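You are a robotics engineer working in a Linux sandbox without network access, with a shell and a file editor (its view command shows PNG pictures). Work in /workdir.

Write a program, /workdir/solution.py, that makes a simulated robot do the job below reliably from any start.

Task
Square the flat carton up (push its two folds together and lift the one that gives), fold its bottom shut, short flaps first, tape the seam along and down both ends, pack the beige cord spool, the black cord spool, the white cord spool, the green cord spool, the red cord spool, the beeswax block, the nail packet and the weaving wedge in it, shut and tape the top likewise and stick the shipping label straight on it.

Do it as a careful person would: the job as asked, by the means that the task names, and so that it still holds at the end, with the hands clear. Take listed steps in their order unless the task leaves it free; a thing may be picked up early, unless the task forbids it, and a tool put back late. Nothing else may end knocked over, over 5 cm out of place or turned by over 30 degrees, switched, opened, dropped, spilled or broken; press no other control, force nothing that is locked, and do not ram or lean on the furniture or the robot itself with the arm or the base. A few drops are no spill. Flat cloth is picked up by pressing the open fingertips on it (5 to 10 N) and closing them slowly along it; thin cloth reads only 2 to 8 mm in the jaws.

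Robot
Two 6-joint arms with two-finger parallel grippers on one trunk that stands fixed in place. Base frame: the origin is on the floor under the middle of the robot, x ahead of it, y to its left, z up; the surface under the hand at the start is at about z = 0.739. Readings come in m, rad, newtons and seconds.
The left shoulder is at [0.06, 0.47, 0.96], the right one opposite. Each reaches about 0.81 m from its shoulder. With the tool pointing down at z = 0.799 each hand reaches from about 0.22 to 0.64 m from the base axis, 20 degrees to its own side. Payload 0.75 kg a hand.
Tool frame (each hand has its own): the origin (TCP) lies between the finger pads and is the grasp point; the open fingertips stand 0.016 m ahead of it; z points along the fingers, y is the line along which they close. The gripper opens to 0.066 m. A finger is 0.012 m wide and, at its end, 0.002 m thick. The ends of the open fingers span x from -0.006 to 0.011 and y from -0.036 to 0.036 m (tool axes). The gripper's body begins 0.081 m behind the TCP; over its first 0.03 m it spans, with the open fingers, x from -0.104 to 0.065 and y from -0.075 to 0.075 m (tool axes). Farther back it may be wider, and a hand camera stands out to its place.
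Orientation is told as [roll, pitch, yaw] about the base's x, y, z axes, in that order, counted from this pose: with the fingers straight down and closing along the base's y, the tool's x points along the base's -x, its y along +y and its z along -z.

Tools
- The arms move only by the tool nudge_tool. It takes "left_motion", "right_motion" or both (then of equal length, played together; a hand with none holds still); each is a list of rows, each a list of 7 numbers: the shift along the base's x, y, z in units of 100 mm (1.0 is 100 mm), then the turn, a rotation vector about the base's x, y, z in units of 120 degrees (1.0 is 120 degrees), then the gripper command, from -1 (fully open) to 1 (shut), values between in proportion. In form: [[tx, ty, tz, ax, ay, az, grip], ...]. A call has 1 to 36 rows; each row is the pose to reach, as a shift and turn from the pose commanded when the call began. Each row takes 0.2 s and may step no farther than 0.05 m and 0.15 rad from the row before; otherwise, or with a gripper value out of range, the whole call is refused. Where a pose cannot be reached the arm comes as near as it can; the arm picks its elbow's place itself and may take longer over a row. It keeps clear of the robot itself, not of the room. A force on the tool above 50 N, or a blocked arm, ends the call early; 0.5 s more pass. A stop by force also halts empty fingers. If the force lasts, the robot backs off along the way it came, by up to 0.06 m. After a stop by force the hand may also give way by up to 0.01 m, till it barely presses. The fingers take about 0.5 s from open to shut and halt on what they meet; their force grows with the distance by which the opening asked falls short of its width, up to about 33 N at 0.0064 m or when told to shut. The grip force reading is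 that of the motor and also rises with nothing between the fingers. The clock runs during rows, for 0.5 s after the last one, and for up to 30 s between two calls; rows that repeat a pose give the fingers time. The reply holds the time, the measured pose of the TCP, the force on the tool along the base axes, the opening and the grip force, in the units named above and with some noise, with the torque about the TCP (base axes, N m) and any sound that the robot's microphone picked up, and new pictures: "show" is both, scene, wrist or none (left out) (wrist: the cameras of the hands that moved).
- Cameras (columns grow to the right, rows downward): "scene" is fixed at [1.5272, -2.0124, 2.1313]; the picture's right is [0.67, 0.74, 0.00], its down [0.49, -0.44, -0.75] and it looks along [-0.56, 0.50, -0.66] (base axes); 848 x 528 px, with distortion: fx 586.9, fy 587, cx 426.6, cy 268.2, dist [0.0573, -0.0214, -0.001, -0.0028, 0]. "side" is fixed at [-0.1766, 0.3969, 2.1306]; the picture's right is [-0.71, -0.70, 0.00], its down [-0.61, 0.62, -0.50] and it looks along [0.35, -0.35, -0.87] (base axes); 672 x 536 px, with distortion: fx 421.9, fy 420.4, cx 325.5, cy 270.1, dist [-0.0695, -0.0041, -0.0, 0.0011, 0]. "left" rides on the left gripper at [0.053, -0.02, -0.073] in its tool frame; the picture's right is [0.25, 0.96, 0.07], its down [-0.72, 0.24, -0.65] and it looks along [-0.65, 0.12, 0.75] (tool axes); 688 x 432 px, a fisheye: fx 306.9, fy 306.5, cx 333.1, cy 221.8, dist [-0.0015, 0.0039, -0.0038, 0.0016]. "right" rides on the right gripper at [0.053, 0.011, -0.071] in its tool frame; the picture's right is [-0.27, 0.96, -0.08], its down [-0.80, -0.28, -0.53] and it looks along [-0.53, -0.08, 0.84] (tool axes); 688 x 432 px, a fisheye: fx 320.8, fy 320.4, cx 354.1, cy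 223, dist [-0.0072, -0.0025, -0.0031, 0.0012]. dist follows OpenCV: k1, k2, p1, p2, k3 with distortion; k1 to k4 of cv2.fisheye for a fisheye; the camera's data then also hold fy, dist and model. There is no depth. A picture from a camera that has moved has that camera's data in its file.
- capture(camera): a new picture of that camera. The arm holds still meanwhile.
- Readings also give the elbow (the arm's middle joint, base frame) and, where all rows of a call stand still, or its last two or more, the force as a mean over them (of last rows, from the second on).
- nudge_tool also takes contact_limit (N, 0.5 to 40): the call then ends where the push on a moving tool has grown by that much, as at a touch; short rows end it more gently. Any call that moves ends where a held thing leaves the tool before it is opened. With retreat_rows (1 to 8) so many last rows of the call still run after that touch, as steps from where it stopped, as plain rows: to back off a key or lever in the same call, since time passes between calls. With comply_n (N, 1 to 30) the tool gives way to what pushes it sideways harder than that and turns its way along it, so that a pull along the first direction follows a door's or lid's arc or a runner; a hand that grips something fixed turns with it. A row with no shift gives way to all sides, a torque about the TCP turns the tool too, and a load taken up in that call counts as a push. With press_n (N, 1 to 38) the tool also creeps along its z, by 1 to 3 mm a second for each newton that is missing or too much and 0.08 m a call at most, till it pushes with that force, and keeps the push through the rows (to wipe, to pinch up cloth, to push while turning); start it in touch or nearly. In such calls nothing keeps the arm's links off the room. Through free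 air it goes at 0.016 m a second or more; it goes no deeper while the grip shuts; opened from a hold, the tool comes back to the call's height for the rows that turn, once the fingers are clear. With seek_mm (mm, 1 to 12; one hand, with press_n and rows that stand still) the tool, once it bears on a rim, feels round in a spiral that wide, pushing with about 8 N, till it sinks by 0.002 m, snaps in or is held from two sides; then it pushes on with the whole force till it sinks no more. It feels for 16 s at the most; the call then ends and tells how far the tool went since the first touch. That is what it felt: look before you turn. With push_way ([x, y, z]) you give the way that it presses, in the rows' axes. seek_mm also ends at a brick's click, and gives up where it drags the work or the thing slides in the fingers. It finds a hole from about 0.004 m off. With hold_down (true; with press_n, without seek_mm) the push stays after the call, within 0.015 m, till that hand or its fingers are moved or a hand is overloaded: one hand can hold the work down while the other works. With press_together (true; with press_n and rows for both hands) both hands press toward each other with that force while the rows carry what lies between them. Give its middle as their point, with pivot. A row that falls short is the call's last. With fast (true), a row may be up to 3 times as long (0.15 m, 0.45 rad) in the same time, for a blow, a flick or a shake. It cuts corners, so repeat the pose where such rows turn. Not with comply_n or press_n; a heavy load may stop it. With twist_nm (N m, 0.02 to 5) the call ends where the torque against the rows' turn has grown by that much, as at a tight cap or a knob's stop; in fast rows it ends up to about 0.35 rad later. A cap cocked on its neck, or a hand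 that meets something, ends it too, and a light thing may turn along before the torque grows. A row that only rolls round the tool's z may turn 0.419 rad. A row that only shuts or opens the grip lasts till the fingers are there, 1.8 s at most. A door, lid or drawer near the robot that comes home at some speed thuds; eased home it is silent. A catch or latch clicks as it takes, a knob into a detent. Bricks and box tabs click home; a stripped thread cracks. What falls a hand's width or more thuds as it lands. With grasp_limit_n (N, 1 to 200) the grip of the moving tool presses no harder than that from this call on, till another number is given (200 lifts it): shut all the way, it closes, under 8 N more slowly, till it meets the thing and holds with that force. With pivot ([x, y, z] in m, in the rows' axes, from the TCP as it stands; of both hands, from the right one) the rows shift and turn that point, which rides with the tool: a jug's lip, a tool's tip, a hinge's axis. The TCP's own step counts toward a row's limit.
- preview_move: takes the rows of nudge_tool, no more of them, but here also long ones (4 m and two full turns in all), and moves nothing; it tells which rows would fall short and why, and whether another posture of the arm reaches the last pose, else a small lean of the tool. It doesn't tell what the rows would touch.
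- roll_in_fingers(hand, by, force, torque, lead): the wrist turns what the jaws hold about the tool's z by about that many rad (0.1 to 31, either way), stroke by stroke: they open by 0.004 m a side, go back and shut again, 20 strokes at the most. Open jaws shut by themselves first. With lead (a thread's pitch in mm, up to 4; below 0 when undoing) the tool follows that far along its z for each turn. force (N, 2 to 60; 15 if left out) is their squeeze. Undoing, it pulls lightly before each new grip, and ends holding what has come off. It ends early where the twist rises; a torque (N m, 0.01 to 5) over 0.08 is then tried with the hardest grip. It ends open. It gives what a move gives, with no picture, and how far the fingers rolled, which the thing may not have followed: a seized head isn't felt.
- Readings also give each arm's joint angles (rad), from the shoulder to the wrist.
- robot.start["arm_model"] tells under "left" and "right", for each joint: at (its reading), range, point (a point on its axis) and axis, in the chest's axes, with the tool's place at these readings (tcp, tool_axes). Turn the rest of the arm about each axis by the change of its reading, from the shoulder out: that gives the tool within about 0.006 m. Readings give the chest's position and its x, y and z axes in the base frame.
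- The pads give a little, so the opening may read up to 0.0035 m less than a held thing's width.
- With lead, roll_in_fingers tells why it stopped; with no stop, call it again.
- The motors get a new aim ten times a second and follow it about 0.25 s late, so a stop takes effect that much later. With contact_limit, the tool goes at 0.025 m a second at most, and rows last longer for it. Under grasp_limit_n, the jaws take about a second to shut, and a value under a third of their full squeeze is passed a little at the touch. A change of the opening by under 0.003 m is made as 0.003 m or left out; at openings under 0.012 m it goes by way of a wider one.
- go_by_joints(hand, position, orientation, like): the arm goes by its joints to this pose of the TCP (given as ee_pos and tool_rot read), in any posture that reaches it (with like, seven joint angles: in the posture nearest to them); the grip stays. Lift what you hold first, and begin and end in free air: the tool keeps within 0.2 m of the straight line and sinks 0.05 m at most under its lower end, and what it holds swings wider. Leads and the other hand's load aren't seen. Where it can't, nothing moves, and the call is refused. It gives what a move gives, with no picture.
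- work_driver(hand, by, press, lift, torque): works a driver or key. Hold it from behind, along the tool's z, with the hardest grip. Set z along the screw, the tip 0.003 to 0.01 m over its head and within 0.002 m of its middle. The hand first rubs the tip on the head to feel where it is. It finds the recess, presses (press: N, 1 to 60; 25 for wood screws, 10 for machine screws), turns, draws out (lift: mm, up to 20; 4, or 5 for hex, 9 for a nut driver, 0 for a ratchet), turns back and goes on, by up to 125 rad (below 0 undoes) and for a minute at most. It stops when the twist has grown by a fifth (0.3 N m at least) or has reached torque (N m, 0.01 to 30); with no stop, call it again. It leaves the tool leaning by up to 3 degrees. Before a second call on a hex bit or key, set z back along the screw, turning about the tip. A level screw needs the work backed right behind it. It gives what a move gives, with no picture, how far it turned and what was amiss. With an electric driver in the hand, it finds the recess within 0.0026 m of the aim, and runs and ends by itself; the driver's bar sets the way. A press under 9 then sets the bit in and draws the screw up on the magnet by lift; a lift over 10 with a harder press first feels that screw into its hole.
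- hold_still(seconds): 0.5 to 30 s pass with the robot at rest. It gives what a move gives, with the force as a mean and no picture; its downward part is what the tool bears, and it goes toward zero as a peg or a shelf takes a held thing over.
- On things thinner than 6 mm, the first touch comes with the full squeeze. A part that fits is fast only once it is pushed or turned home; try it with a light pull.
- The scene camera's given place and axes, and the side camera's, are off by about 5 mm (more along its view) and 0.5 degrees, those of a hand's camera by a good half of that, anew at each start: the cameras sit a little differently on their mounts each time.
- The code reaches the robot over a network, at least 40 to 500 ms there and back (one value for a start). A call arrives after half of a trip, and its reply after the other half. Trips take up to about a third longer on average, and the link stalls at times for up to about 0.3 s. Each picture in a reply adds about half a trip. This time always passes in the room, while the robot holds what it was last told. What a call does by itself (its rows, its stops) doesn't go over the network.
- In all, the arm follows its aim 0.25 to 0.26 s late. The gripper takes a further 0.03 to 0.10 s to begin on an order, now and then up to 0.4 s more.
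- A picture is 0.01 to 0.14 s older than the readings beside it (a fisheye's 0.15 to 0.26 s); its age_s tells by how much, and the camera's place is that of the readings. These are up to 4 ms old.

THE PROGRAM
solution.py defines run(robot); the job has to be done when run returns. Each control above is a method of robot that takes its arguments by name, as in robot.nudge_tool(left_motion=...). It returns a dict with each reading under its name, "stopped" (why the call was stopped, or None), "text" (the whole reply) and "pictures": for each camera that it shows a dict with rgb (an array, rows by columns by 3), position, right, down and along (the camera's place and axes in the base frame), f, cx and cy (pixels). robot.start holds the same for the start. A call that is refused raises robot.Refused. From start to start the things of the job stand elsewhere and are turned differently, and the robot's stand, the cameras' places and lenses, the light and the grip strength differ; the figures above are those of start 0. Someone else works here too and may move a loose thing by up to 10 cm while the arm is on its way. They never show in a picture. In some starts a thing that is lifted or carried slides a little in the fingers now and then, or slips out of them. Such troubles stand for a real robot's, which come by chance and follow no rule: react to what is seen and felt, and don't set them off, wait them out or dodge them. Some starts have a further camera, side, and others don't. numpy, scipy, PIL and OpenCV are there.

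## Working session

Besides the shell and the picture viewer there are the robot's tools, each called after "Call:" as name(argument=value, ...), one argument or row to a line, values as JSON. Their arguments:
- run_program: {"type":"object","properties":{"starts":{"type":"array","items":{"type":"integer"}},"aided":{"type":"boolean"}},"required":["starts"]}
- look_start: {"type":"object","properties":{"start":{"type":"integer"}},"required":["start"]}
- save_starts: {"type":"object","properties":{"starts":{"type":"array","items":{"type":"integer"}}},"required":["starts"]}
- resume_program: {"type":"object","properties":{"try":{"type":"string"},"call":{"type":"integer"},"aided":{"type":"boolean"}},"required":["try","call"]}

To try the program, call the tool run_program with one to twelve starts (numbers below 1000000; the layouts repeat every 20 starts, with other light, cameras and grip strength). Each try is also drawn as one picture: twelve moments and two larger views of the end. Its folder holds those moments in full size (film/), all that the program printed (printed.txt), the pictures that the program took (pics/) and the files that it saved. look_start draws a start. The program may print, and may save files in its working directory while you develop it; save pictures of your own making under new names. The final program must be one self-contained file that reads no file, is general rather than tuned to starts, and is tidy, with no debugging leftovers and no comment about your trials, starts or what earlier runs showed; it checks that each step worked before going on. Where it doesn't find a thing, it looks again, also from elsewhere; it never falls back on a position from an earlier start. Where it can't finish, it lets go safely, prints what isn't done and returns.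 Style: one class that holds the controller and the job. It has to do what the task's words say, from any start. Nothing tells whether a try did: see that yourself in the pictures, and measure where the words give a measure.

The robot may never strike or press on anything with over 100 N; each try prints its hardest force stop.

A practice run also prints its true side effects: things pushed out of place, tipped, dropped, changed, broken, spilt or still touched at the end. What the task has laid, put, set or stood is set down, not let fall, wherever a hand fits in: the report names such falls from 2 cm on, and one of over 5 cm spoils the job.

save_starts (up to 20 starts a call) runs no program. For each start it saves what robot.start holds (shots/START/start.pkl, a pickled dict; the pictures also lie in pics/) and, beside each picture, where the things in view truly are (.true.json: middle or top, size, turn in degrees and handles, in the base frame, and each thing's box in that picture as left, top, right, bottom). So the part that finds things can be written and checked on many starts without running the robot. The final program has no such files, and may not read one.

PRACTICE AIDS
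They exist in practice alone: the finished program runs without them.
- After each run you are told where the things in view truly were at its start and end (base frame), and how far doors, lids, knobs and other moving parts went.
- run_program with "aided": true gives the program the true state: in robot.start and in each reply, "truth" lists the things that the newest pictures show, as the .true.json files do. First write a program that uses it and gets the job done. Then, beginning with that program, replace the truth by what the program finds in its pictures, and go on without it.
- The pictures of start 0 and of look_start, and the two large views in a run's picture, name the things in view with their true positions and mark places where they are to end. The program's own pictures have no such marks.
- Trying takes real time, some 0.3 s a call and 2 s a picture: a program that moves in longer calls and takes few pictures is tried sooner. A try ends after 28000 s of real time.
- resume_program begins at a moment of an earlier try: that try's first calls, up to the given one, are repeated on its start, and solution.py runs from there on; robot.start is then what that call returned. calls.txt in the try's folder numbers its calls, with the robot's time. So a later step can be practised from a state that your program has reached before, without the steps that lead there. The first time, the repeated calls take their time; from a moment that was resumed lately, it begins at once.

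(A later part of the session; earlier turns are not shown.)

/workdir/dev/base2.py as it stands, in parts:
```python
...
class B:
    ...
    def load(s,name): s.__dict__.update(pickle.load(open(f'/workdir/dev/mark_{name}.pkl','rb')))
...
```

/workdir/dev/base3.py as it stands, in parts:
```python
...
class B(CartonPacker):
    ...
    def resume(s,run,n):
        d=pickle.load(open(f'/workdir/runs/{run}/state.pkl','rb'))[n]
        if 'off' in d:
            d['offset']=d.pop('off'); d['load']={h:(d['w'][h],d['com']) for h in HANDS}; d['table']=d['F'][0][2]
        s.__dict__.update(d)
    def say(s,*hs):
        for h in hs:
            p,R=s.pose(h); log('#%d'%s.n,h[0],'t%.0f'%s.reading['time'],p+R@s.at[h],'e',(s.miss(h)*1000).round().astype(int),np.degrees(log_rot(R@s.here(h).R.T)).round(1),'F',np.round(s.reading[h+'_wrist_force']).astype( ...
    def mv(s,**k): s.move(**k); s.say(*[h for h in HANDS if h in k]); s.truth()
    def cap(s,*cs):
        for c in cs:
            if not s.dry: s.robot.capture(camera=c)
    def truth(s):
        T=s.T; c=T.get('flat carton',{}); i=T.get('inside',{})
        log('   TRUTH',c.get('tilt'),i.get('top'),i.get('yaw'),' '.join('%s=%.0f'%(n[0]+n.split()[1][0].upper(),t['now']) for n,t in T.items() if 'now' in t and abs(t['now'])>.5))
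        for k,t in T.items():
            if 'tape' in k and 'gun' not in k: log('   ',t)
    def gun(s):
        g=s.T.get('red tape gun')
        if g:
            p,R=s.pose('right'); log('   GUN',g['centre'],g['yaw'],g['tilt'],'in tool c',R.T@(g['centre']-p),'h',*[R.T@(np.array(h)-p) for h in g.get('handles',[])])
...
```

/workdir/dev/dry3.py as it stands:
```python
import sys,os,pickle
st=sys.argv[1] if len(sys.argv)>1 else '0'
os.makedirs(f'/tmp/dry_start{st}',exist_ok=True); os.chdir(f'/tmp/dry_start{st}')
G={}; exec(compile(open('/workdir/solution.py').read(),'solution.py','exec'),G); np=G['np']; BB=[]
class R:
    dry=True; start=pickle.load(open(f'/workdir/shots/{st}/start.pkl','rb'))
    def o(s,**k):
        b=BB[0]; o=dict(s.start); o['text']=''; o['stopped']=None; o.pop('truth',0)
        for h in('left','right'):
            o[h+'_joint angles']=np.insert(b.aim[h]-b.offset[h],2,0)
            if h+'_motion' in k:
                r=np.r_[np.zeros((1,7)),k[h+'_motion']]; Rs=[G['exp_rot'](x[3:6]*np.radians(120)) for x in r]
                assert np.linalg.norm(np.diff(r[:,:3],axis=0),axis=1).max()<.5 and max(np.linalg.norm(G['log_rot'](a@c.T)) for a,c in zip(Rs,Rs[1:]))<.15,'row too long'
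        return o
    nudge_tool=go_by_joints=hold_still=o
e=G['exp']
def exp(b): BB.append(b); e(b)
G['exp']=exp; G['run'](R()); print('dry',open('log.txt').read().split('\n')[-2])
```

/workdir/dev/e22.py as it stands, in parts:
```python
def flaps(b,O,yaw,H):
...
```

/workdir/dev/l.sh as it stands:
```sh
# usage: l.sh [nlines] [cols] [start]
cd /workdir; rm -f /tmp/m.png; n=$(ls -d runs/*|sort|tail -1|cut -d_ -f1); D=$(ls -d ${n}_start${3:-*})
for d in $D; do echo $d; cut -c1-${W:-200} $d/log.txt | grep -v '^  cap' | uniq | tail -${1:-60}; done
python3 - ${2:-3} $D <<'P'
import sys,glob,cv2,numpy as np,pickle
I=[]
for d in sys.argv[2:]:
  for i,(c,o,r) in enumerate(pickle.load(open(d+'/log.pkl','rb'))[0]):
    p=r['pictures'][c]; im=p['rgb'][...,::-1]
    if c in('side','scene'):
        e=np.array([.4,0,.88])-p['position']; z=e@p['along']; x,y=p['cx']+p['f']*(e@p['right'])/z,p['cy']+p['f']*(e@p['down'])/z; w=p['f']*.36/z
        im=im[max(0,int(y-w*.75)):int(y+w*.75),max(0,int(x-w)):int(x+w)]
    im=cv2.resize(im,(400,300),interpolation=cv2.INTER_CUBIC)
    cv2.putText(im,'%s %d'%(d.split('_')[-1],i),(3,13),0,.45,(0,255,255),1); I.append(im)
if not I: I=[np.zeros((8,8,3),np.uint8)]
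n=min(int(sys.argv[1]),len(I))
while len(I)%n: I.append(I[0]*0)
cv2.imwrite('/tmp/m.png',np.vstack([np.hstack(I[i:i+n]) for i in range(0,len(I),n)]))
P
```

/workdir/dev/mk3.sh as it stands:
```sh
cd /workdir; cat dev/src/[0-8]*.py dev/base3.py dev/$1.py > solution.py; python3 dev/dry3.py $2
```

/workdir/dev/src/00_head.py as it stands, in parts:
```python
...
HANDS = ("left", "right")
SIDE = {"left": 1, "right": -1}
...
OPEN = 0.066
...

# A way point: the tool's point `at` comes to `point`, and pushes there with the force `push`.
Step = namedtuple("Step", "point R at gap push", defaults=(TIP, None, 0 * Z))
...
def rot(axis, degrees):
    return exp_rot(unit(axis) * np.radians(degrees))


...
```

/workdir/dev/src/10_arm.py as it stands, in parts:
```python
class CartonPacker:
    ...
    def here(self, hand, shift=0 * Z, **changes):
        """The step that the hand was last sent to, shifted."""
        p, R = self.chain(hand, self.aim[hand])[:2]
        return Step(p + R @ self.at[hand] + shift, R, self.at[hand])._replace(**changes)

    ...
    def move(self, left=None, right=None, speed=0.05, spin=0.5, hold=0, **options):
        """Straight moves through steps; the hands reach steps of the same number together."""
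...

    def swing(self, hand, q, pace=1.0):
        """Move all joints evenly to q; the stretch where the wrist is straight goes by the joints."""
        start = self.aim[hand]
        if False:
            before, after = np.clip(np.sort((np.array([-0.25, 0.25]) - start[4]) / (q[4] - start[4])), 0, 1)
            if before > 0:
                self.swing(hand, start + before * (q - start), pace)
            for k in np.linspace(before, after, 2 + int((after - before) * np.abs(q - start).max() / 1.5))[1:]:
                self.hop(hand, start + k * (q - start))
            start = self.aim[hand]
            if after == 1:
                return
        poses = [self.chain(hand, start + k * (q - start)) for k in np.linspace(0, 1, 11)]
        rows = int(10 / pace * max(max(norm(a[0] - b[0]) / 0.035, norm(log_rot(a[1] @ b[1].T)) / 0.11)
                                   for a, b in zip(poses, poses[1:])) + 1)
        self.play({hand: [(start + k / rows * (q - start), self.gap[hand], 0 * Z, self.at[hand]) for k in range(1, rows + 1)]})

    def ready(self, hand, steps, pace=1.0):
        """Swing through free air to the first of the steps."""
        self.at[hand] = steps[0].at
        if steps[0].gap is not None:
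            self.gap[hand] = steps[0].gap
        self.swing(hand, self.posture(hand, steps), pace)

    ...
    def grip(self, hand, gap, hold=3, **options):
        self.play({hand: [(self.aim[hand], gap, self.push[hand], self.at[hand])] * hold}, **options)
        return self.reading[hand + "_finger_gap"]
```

Call:
resume_program(
  try="043_start0",
  call=50,
  aided=true,
)

```text
start 0: the program ran to its end; ended at 234 s after 35 calls; force stops 0; side effects: mo carton back bottom is still touched; mo carton front bottom is still touched; picture: runs/047_start0/film.png
truly, at the start (base frame, m): flat carton middle [0.435, 0.1, 0.741], turned -93.0 degrees; beige cord spool middle [0.423, 0.411, 0.761], turned -72.0 degrees; flat carton inside top [0.39, 0.102, 0.828], turned -93.0 degrees; black cord spool middle [0.318, 0.325, 0.761], turned -52.0 degrees; white cord spool middle [0.34, 0.416, 0.761], turned 34.0 degrees; green cord spool middle [0.618, 0.433, 0.761], turned 58.0 degrees; red cord spool middle [0.554, 0.403, 0.761], turned 98.0 degrees; beeswax block middle [0.501, 0.32, 0.751], turned -81.0 degrees; nail packet middle [0.411, 0.338, 0.755], turned -13.0 degrees; weaving wedge middle [0.619, 0.325, 0.749], turned -83.0 degrees; shipping label middle [0.565, -0.292, 0.814], turned -93.0 degrees; flat carton back bottom flap middle [0.332, -0.065, 0.751], turned to 0.0 degrees (shut 90.0, open 0.0); flat carton front bottom flap middle [0.341, 0.105, 0.741], turned to 0.0 degrees (shut 90.0, open 0.0); flat carton left bottom flap middle [0.347, 0.14, 0.748], turned to 0.0 degrees (shut 90.0, open 0.0); flat carton back wall middle [0.426, -0.07, 0.751], turned to 178.0 degrees (shut 90.0, open 0.0); flat carton left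 wall middle [0.436, 0.135, 0.748], turned to 2.0 degrees (shut 90.0, open 0.0)
truly, at the end (base frame, m): flat carton middle [0.299, -0.024, 0.876], turned -57.0 degrees; beige cord spool middle [0.423, 0.411, 0.761], turned -72.0 degrees; flat carton inside top [0.372, 0.023, 0.92], turned -57.0 degrees; black cord spool middle [0.318, 0.325, 0.761], turned -52.0 degrees; white cord spool middle [0.34, 0.416, 0.761], turned 34.0 degrees; green cord spool middle [0.618, 0.433, 0.761], turned 58.0 degrees; red cord spool middle [0.554, 0.403, 0.761], turned 98.0 degrees; beeswax block middle [0.501, 0.32, 0.751], turned -81.0 degrees; nail packet middle [0.411, 0.338, 0.755], turned -13.0 degrees; weaving wedge middle [0.619, 0.325, 0.749], turned -83.0 degrees; shipping label middle [0.565, -0.293, 0.814], turned -93.0 degrees; flat carton left bottom flap middle [0.329, 0.089, 0.922], turned to 89.7 degrees (shut 90.0, open 0.0); flat carton front bottom flap middle [0.336, 0.0, 0.926], turned to 89.9 degrees (shut 90.0, open 0.0); flat carton back bottom flap middle [0.409, 0.047, 0.926], turned to 90.0 degrees (shut 90.0, open 0.0); flat carton left wall middle [0.306, 0.125, 0.875], turned to 89.8 degrees (shut 90.0, open 0.0); flat carton back wall middle [0.445, 0.071, 0.875], turned to 90.2 degrees (shut 90.0, open 0.0)
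truly, parts that move: flat carton back bottom flap turns from 90 (shut) to 0 (open) degrees: 0 at the start, 0 to 90.3 on the way, 90 at the end; flat carton front bottom flap turns from 90 (shut) to 0 (open) degrees: 0 at the start, 0 to 90.3 on the way, 89.9 at the end; flat carton left bottom flap turns from 90 (shut) to 0 (open) degrees: 0 at the start, 0 to 90 on the way, 89.7 at the end; flat carton back wall turns from 90 (shut) to 0 (open) degrees: 178 at the start, 90.1 to 178 on the way, 90.2 at the end; flat carton left wall turns from 90 (shut) to 0 (open) degrees: 2 at the start, 2 to 89.9 on the way, 89.8 at the end; flat carton right bottom flap turns from 90 (shut) to 0 (open) degrees: 87.3 at the start, 87.3 to 89.7 on the way, 89.7 at the end
```

```bash
cd /workdir; sh dev/l.sh 40 3
```

```text
runs/047_start0
0.03 0.05
#53 r t173 [ 0.373 -0.423  0.769] e [1 0 0] [ 0.2 -0.4 -0.2] F [-1 -1  6] gap22 q [0.1 0.3 2.2 0.  0.6 0. ]
   GUN [0.411, -0.4, 0.816] 6.0 0 in tool c [-0.043  0.02   0.002] h [0.05  0.002 0.001]
0.03 0.025
#60 r t186 [ 0.343 -0.424  0.769] e [-1  1  0] [ 0.1 -0.2 -0.3] F [-2 -1  1] gap22 q [0.2 0.3 2.4 0.  0.5 0.1]
   GUN [0.409, -0.396, 0.801] 6.0 13 in tool c [-0.069  0.019  0.018] h [ 0.022  0.001 -0.002]
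0.024 0.025
#67 r t199 [ 0.345 -0.423  0.763] e [1 1 0] [-0.1 -0.5 -0.5] F [0 0 2] gap22 q [ 0.2  0.3  2.3 -0.   0.5  0.1]
   GUN [0.41, -0.397, 0.801] 6.0 13 in tool c [-0.07   0.019  0.012] h [ 0.02   0.001 -0.009]
0.018 0.05
#74 r t213 [ 0.37  -0.421  0.758] e [1 1 1] [ 0.1 -0.3 -0.2] F [ 0  0 12] gap22 q [0.2 0.4 2.3 0.  0.5 0.1]
   GUN [0.413, -0.397, 0.804] 6.0 14 in tool c [-0.048  0.02   0.002] h [ 0.043  0.001 -0.02 ]
0.03 0
#81 r t226 [ 0.323 -0.424  0.77 ] e [2 1 1] [ 0.1 -0.3 -0.1] F [0 0 3] gap22 q [0.2 0.2 2.4 0.  0.5 0.1]
   GUN [0.411, -0.396, 0.798] 6.0 12 in tool c [-0.092  0.018  0.022] h [-0.     0.001  0.003]
END 85
```

```bash
cd /workdir
python3 - <<'P'
s=open('dev/src/10_arm.py').read()
a=s.index("    def swing("); e=s.index("        poses = [")
s=s[:a]+'''    def swing(self, hand, q, pace=1.0):
        """Move all joints evenly to q."""
        start = self.aim[hand]
        self.trim[hand] = np.zeros(6)
'''+s[e:]
open('dev/src/10_arm.py','w').write(s)
s=open('dev/src/00_head.py').read()
s=s.replace('''# A way point''','''# The carton: half its inner length and width, its board, and its flaps.
HALF_LONG, HALF_SHORT, BOARD, FLAP = 0.12, 0.085, 0.0037, 0.086
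WALL, HINGE_STEP = 0.101, 0.0045

# The tape gun in the axes of the hand that holds it.
ROLLER, ROLLER_RADIUS = np.array([-0.183, -0.0375, 0]), 0.012
GUN_NOSE, GUN_LOAD = np.array([-0.181, -0.048, 0.03]), (4.5, np.array([-0.065, 0.01, 0]))

# A way point''')
s+='''def heading(azimuth):
    return rot(Z, azimuth) @ X


def pointing(azimuth, pitch, roll=0):
    """Tool axes with the fingers toward azimuth and pitch degrees down; with no roll the camera is underneath."""
    return rot(Z, azimuth) @ rot(Y, 90 + pitch) @ rot(Z, roll)


class Box(namedtuple("Box", "rim azimuth")):
    """The standing carton: the middle of its upper hinges, and the direction of its seam."""

    @property
    def s(self):
        return heading(self.azimuth)

    @property
    def n(self):
        return heading(self.azimuth - 90)

    def point(self, along=0.0, across=0.0, up=0.0):
        return self.rim + along * self.s + across * self.n + up * Z


'''
open('dev/src/00_head.py','w').write(s)
P
cat > dev/src/60_tape.py <<'P'
    # ------------------------------------------------------------------ turning the carton

    def shove_box(self, box, place, azimuth):
        """Cage two opposite corners between the open fingers and slide the carton to a place."""
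        def corner(hand, box, out=0.0, up=0.0):
            sign, toward = SIDE[hand], box.azimuth - 55
            point = box.point(sign * (HALF_LONG - 0.0233), sign * (HALF_SHORT - 0.0153), up - 0.035)
            return Step(point + sign * out * heading(toward), pointing(toward + 90 + 90 * sign, 30), gap=OPEN)

        goal = np.array([*place, box.rim[2]])
        boxes = [Box(box.rim + k * (goal - box.rim), box.azimuth + k * (azimuth - box.azimuth)) for k in np.linspace(0, 1, 7)]
        ways = {h: [corner(h, box, 0.065, 0.13), corner(h, box, 0.06)] + [corner(h, b) for b in boxes]
                + [corner(h, boxes[-1], 0.05), corner(h, boxes[-1], 0.05, 0.13)] for h in HANDS}
        for hand in HANDS:
            self.ready(hand, ways[hand])
        for part, speed in ((slice(1, 2), 0.15), (slice(2, -1), 0.05), (slice(-1, None), 0.15)):
            self.move(**{h: ways[h][part] for h in HANDS}, speed=speed)

    # ------------------------------------------------------------------ taping

    def gun_steps(self, grasp, azimuth):
        """From the gun lying on its side to the gun on its edge, its nose resting on the table."""
        R = pointing(azimuth, 90)
        nose = grasp + R @ GUN_NOSE
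        return [Step(nose, rot(heading(azimuth + 90), 20 * k) @ rot(heading(azimuth), 60 * k) @ R, GUN_NOSE)
                for k in np.linspace(0, 1, 4)]

    def take_gun(self, grasp, azimuth):
        R = pointing(azimuth, 90)
        down = [Step(grasp + up * Z, R, 0 * Z, 0.05) for up in (0.18, 0.05, 0)]
        roll = self.gun_steps(grasp, azimuth)
        up = [roll[-1]._replace(point=roll[-1].point + 0.2 * Z)]
        self.ready("right", down + roll + up)
        self.move(right=down[1], speed=0.15)
        self.move(right=down[2])
        self.grip("right", 0, hold=5)
        self.load["right"] = GUN_LOAD
        self.move(right=roll, spin=0.35)
        self.move(right=up, speed=0.1)

    def seam_hold(self, box, up, force):
        return Step(box.point(0.045, 0, BOARD + up), pointing(box.azimuth + 180, 50), gap=OPEN, push=-force * Z)

    def side_hold(self, box, up, force, across=0.062):
        return Step(box.point(0.03, across, BOARD + up), pointing(box.azimuth + 90, 45), gap=OPEN, push=-force * Z)

    def roller(self, box, along, up, lean, forward=0.0, down=0.0):
        return Step(box.point(along, 0, BOARD + up), pointing(box.azimuth - 90, 0, 180 - lean), ROLLER, 0, forward * box.s - down * Z)

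P
cat > dev/g1.py <<'P'
def tbox(b,h,dry):
    b.cap('scene')
    if b.dry: return Box(np.array([*dry[:2],b.table+h]),dry[2])
    i=b.T['inside']; b.truth(); return Box(np.array([*i['top'][:2],b.table+h]),(i['yaw']-60)%180+60)
P
cat dev/g1.py - > dev/f6.py <<'P'
def exp(b):
    b.resume('040_start0',46); box=tbox(b,.1869,(.347,-.023,123))
    b.move(left=b.here('left',.05*Z+.1*Y),speed=.15)
    b.shove_box(box,(.39,-.05),175); box=tbox(b,.1869,(.39,-.05,175))
    H=[b.seam_hold(box,.1,0),b.seam_hold(box,.04,2),b.seam_hold(box,0,12)]; b.ready('left',H); b.mv(left=H)
    b.take_gun(np.array([.322,-.429,b.table+.03])+.05*heading(6.5),6.5); b.say('right'); b.cap('right'); b.gun()
    g=lambda *a,**k:b.roller(box,*a,**k)
    p1=[g(-.165,.04,10),g(-.155,-.06,0)]; p2=[g(-.136,-.06,0,8)]; p3=[g(-.136,-.035,0,7,-1)]; p4=[g(-.136,-.004,5,6,-1),g(-.134,.012,10,2.5),g(-.115,.014,10,1,2),g(-.1,.012,10,1,6),g(-.05,.012,10,1,6)]
    b.ready('right',p1+p2+p3+p4+[g(.12,.012,45),g(.136,-.06,45)],.7); b.say('right'); b.gun()
    b.mv(right=p1)
    for p in(p2,p3,p4): b.mv(right=p,speed=.025,hold=2); b.gun()
    b.cap('scene','side')
P
sh dev/mk3.sh f6; grep '^#' /tmp/dry_start0/log.txt
```

```text
dry FAIL #47 [('exp', 17), ('exp', 394), ('shove_box', 289), ('ready', 254), ('posture', 185)] Trouble('the left arm has no posture for the way from [0.377 0.156 1.021]')
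```

```bash
cd /workdir && ls dev dev/src && cat dev/src/00_head.py
```

```text
dev:
base0.py
base1.py
base2.py
base3.py
cal1.pkl
cal1.py
cal2.py
cal3.py
calib.pkl
cam0.py
dry.py
dry3.py
e1.py
e10.py
e11.py
e12.py
e13.py
e14.py
e15.py
e16.py
e17.py
e18.py
e19.py
e2.py
e20.py
e21.py
e22.py
e23.py
e3.py
e4.py
e5.py
e6.py
e7.py
e8.py
e9.py
f1.py
f2.py
f3.py
f4.py
f5.py
f6.py
fr.py
g0.py
g1.py
k.py
kin0.py
l.sh
mark_air.pkl
mark_down.pkl
mark_flap0.pkl
mark_gun.pkl
mark_held.pkl
mark_short0.pkl
mark_shut0.pkl
mark_sq90.pkl
mark_stand.pkl
mark_stand0.pkl
mark_stand11.pkl
mark_stand3.pkl
mark_tape1.pkl
mark_up0.pkl
mark_up11.pkl
mk.sh
mk3.sh
mont.py
old
sc.sh
src
t1.py
t2.py
t3.py
t4.py
v.py

dev/src:
00_head.py
10_arm.py
60_tape.py
"""Square up a flat carton, tape its bottom, pack it, tape its top and label it."""
from collections import namedtuple

import cv2
import numpy as np
from scipy.ndimage import map_coordinates
from scipy.optimize import least_squares
from scipy.spatial.transform import Rotation

X, Y, Z = np.eye(3)
DOWN = np.diag([-1.0, 1.0, -1.0])
HANDS = ("left", "right")
SIDE = {"left": 1, "right": -1}

# The arms: link lengths, the upper arm's crank, and the joints' stiffness, sag and friction lag.
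JOINTS = [0, 1, 3, 4, 5, 6]
UPPER_ARM, FOREARM, HAND, CRANK = 0.306, 0.3, 0.2, 0.1958
STIFFNESS = np.array([78, 230, 280, 56, 130, 30.0])
SAG = np.array([0, 0.0155, 0.0087, 0, 0, 0])
LAG = np.array([0.0026, 0.012, 0.008, 0.004, 0.0055, 0.003])
OPEN = 0.066
TIP = np.array([0.003, 0, 0.015])

# The carton: half its inner length and width, its board, and its flaps.
HALF_LONG, HALF_SHORT, BOARD, FLAP = 0.12, 0.085, 0.0037, 0.086
WALL, HINGE_STEP = 0.101, 0.0045

# The tape gun in the axes of the hand that holds it.
ROLLER, ROLLER_RADIUS = np.array([-0.183, -0.0375, 0]), 0.012
GUN_NOSE, GUN_LOAD = np.array([-0.181, -0.048, 0.03]), (4.5, np.array([-0.065, 0.01, 0]))

# A way point: the tool's point `at` comes to `point`, and pushes there with the force `push`.
Step = namedtuple("Step", "point R at gap push", defaults=(TIP, None, 0 * Z))


class Trouble(Exception):
    """A step of the job did not work."""


def unit(v):
    v = np.asarray(v, float)
    return v / np.linalg.norm(v, axis=-1, keepdims=True)


def norm(v):
    return np.linalg.norm(v, axis=-1)


def exp_rot(w):
    return cv2.Rodrigues(np.asarray(w, float))[0]


def log_rot(R):
    return Rotation.from_matrix(R).as_rotvec()


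def rot(axis, degrees):
    return exp_rot(unit(axis) * np.radians(degrees))


def tool_axes(z, y):
    """Tool axes with the fingers along z, closing as nearly along y as they can."""
    z = unit(z)
    y = unit(y - z * np.dot(y, z))
    return np.stack([np.cross(y, z), y, z], 1)


def heading(azimuth):
    return rot(Z, azimuth) @ X


def pointing(azimuth, pitch, roll=0):
    """Tool axes with the fingers toward azimuth and pitch degrees down; with no roll the camera is underneath."""
    return rot(Z, azimuth) @ rot(Y, 90 + pitch) @ rot(Z, roll)


class Box(namedtuple("Box", "rim azimuth")):
    """The standing carton: the middle of its upper hinges, and the direction of its seam."""

    @property
    def s(self):
        return heading(self.azimuth)

    @property
    def n(self):
        return heading(self.azimuth - 90)

    def point(self, along=0.0, across=0.0, up=0.0):
        return self.rim + along * self.s + across * self.n + up * Z
```

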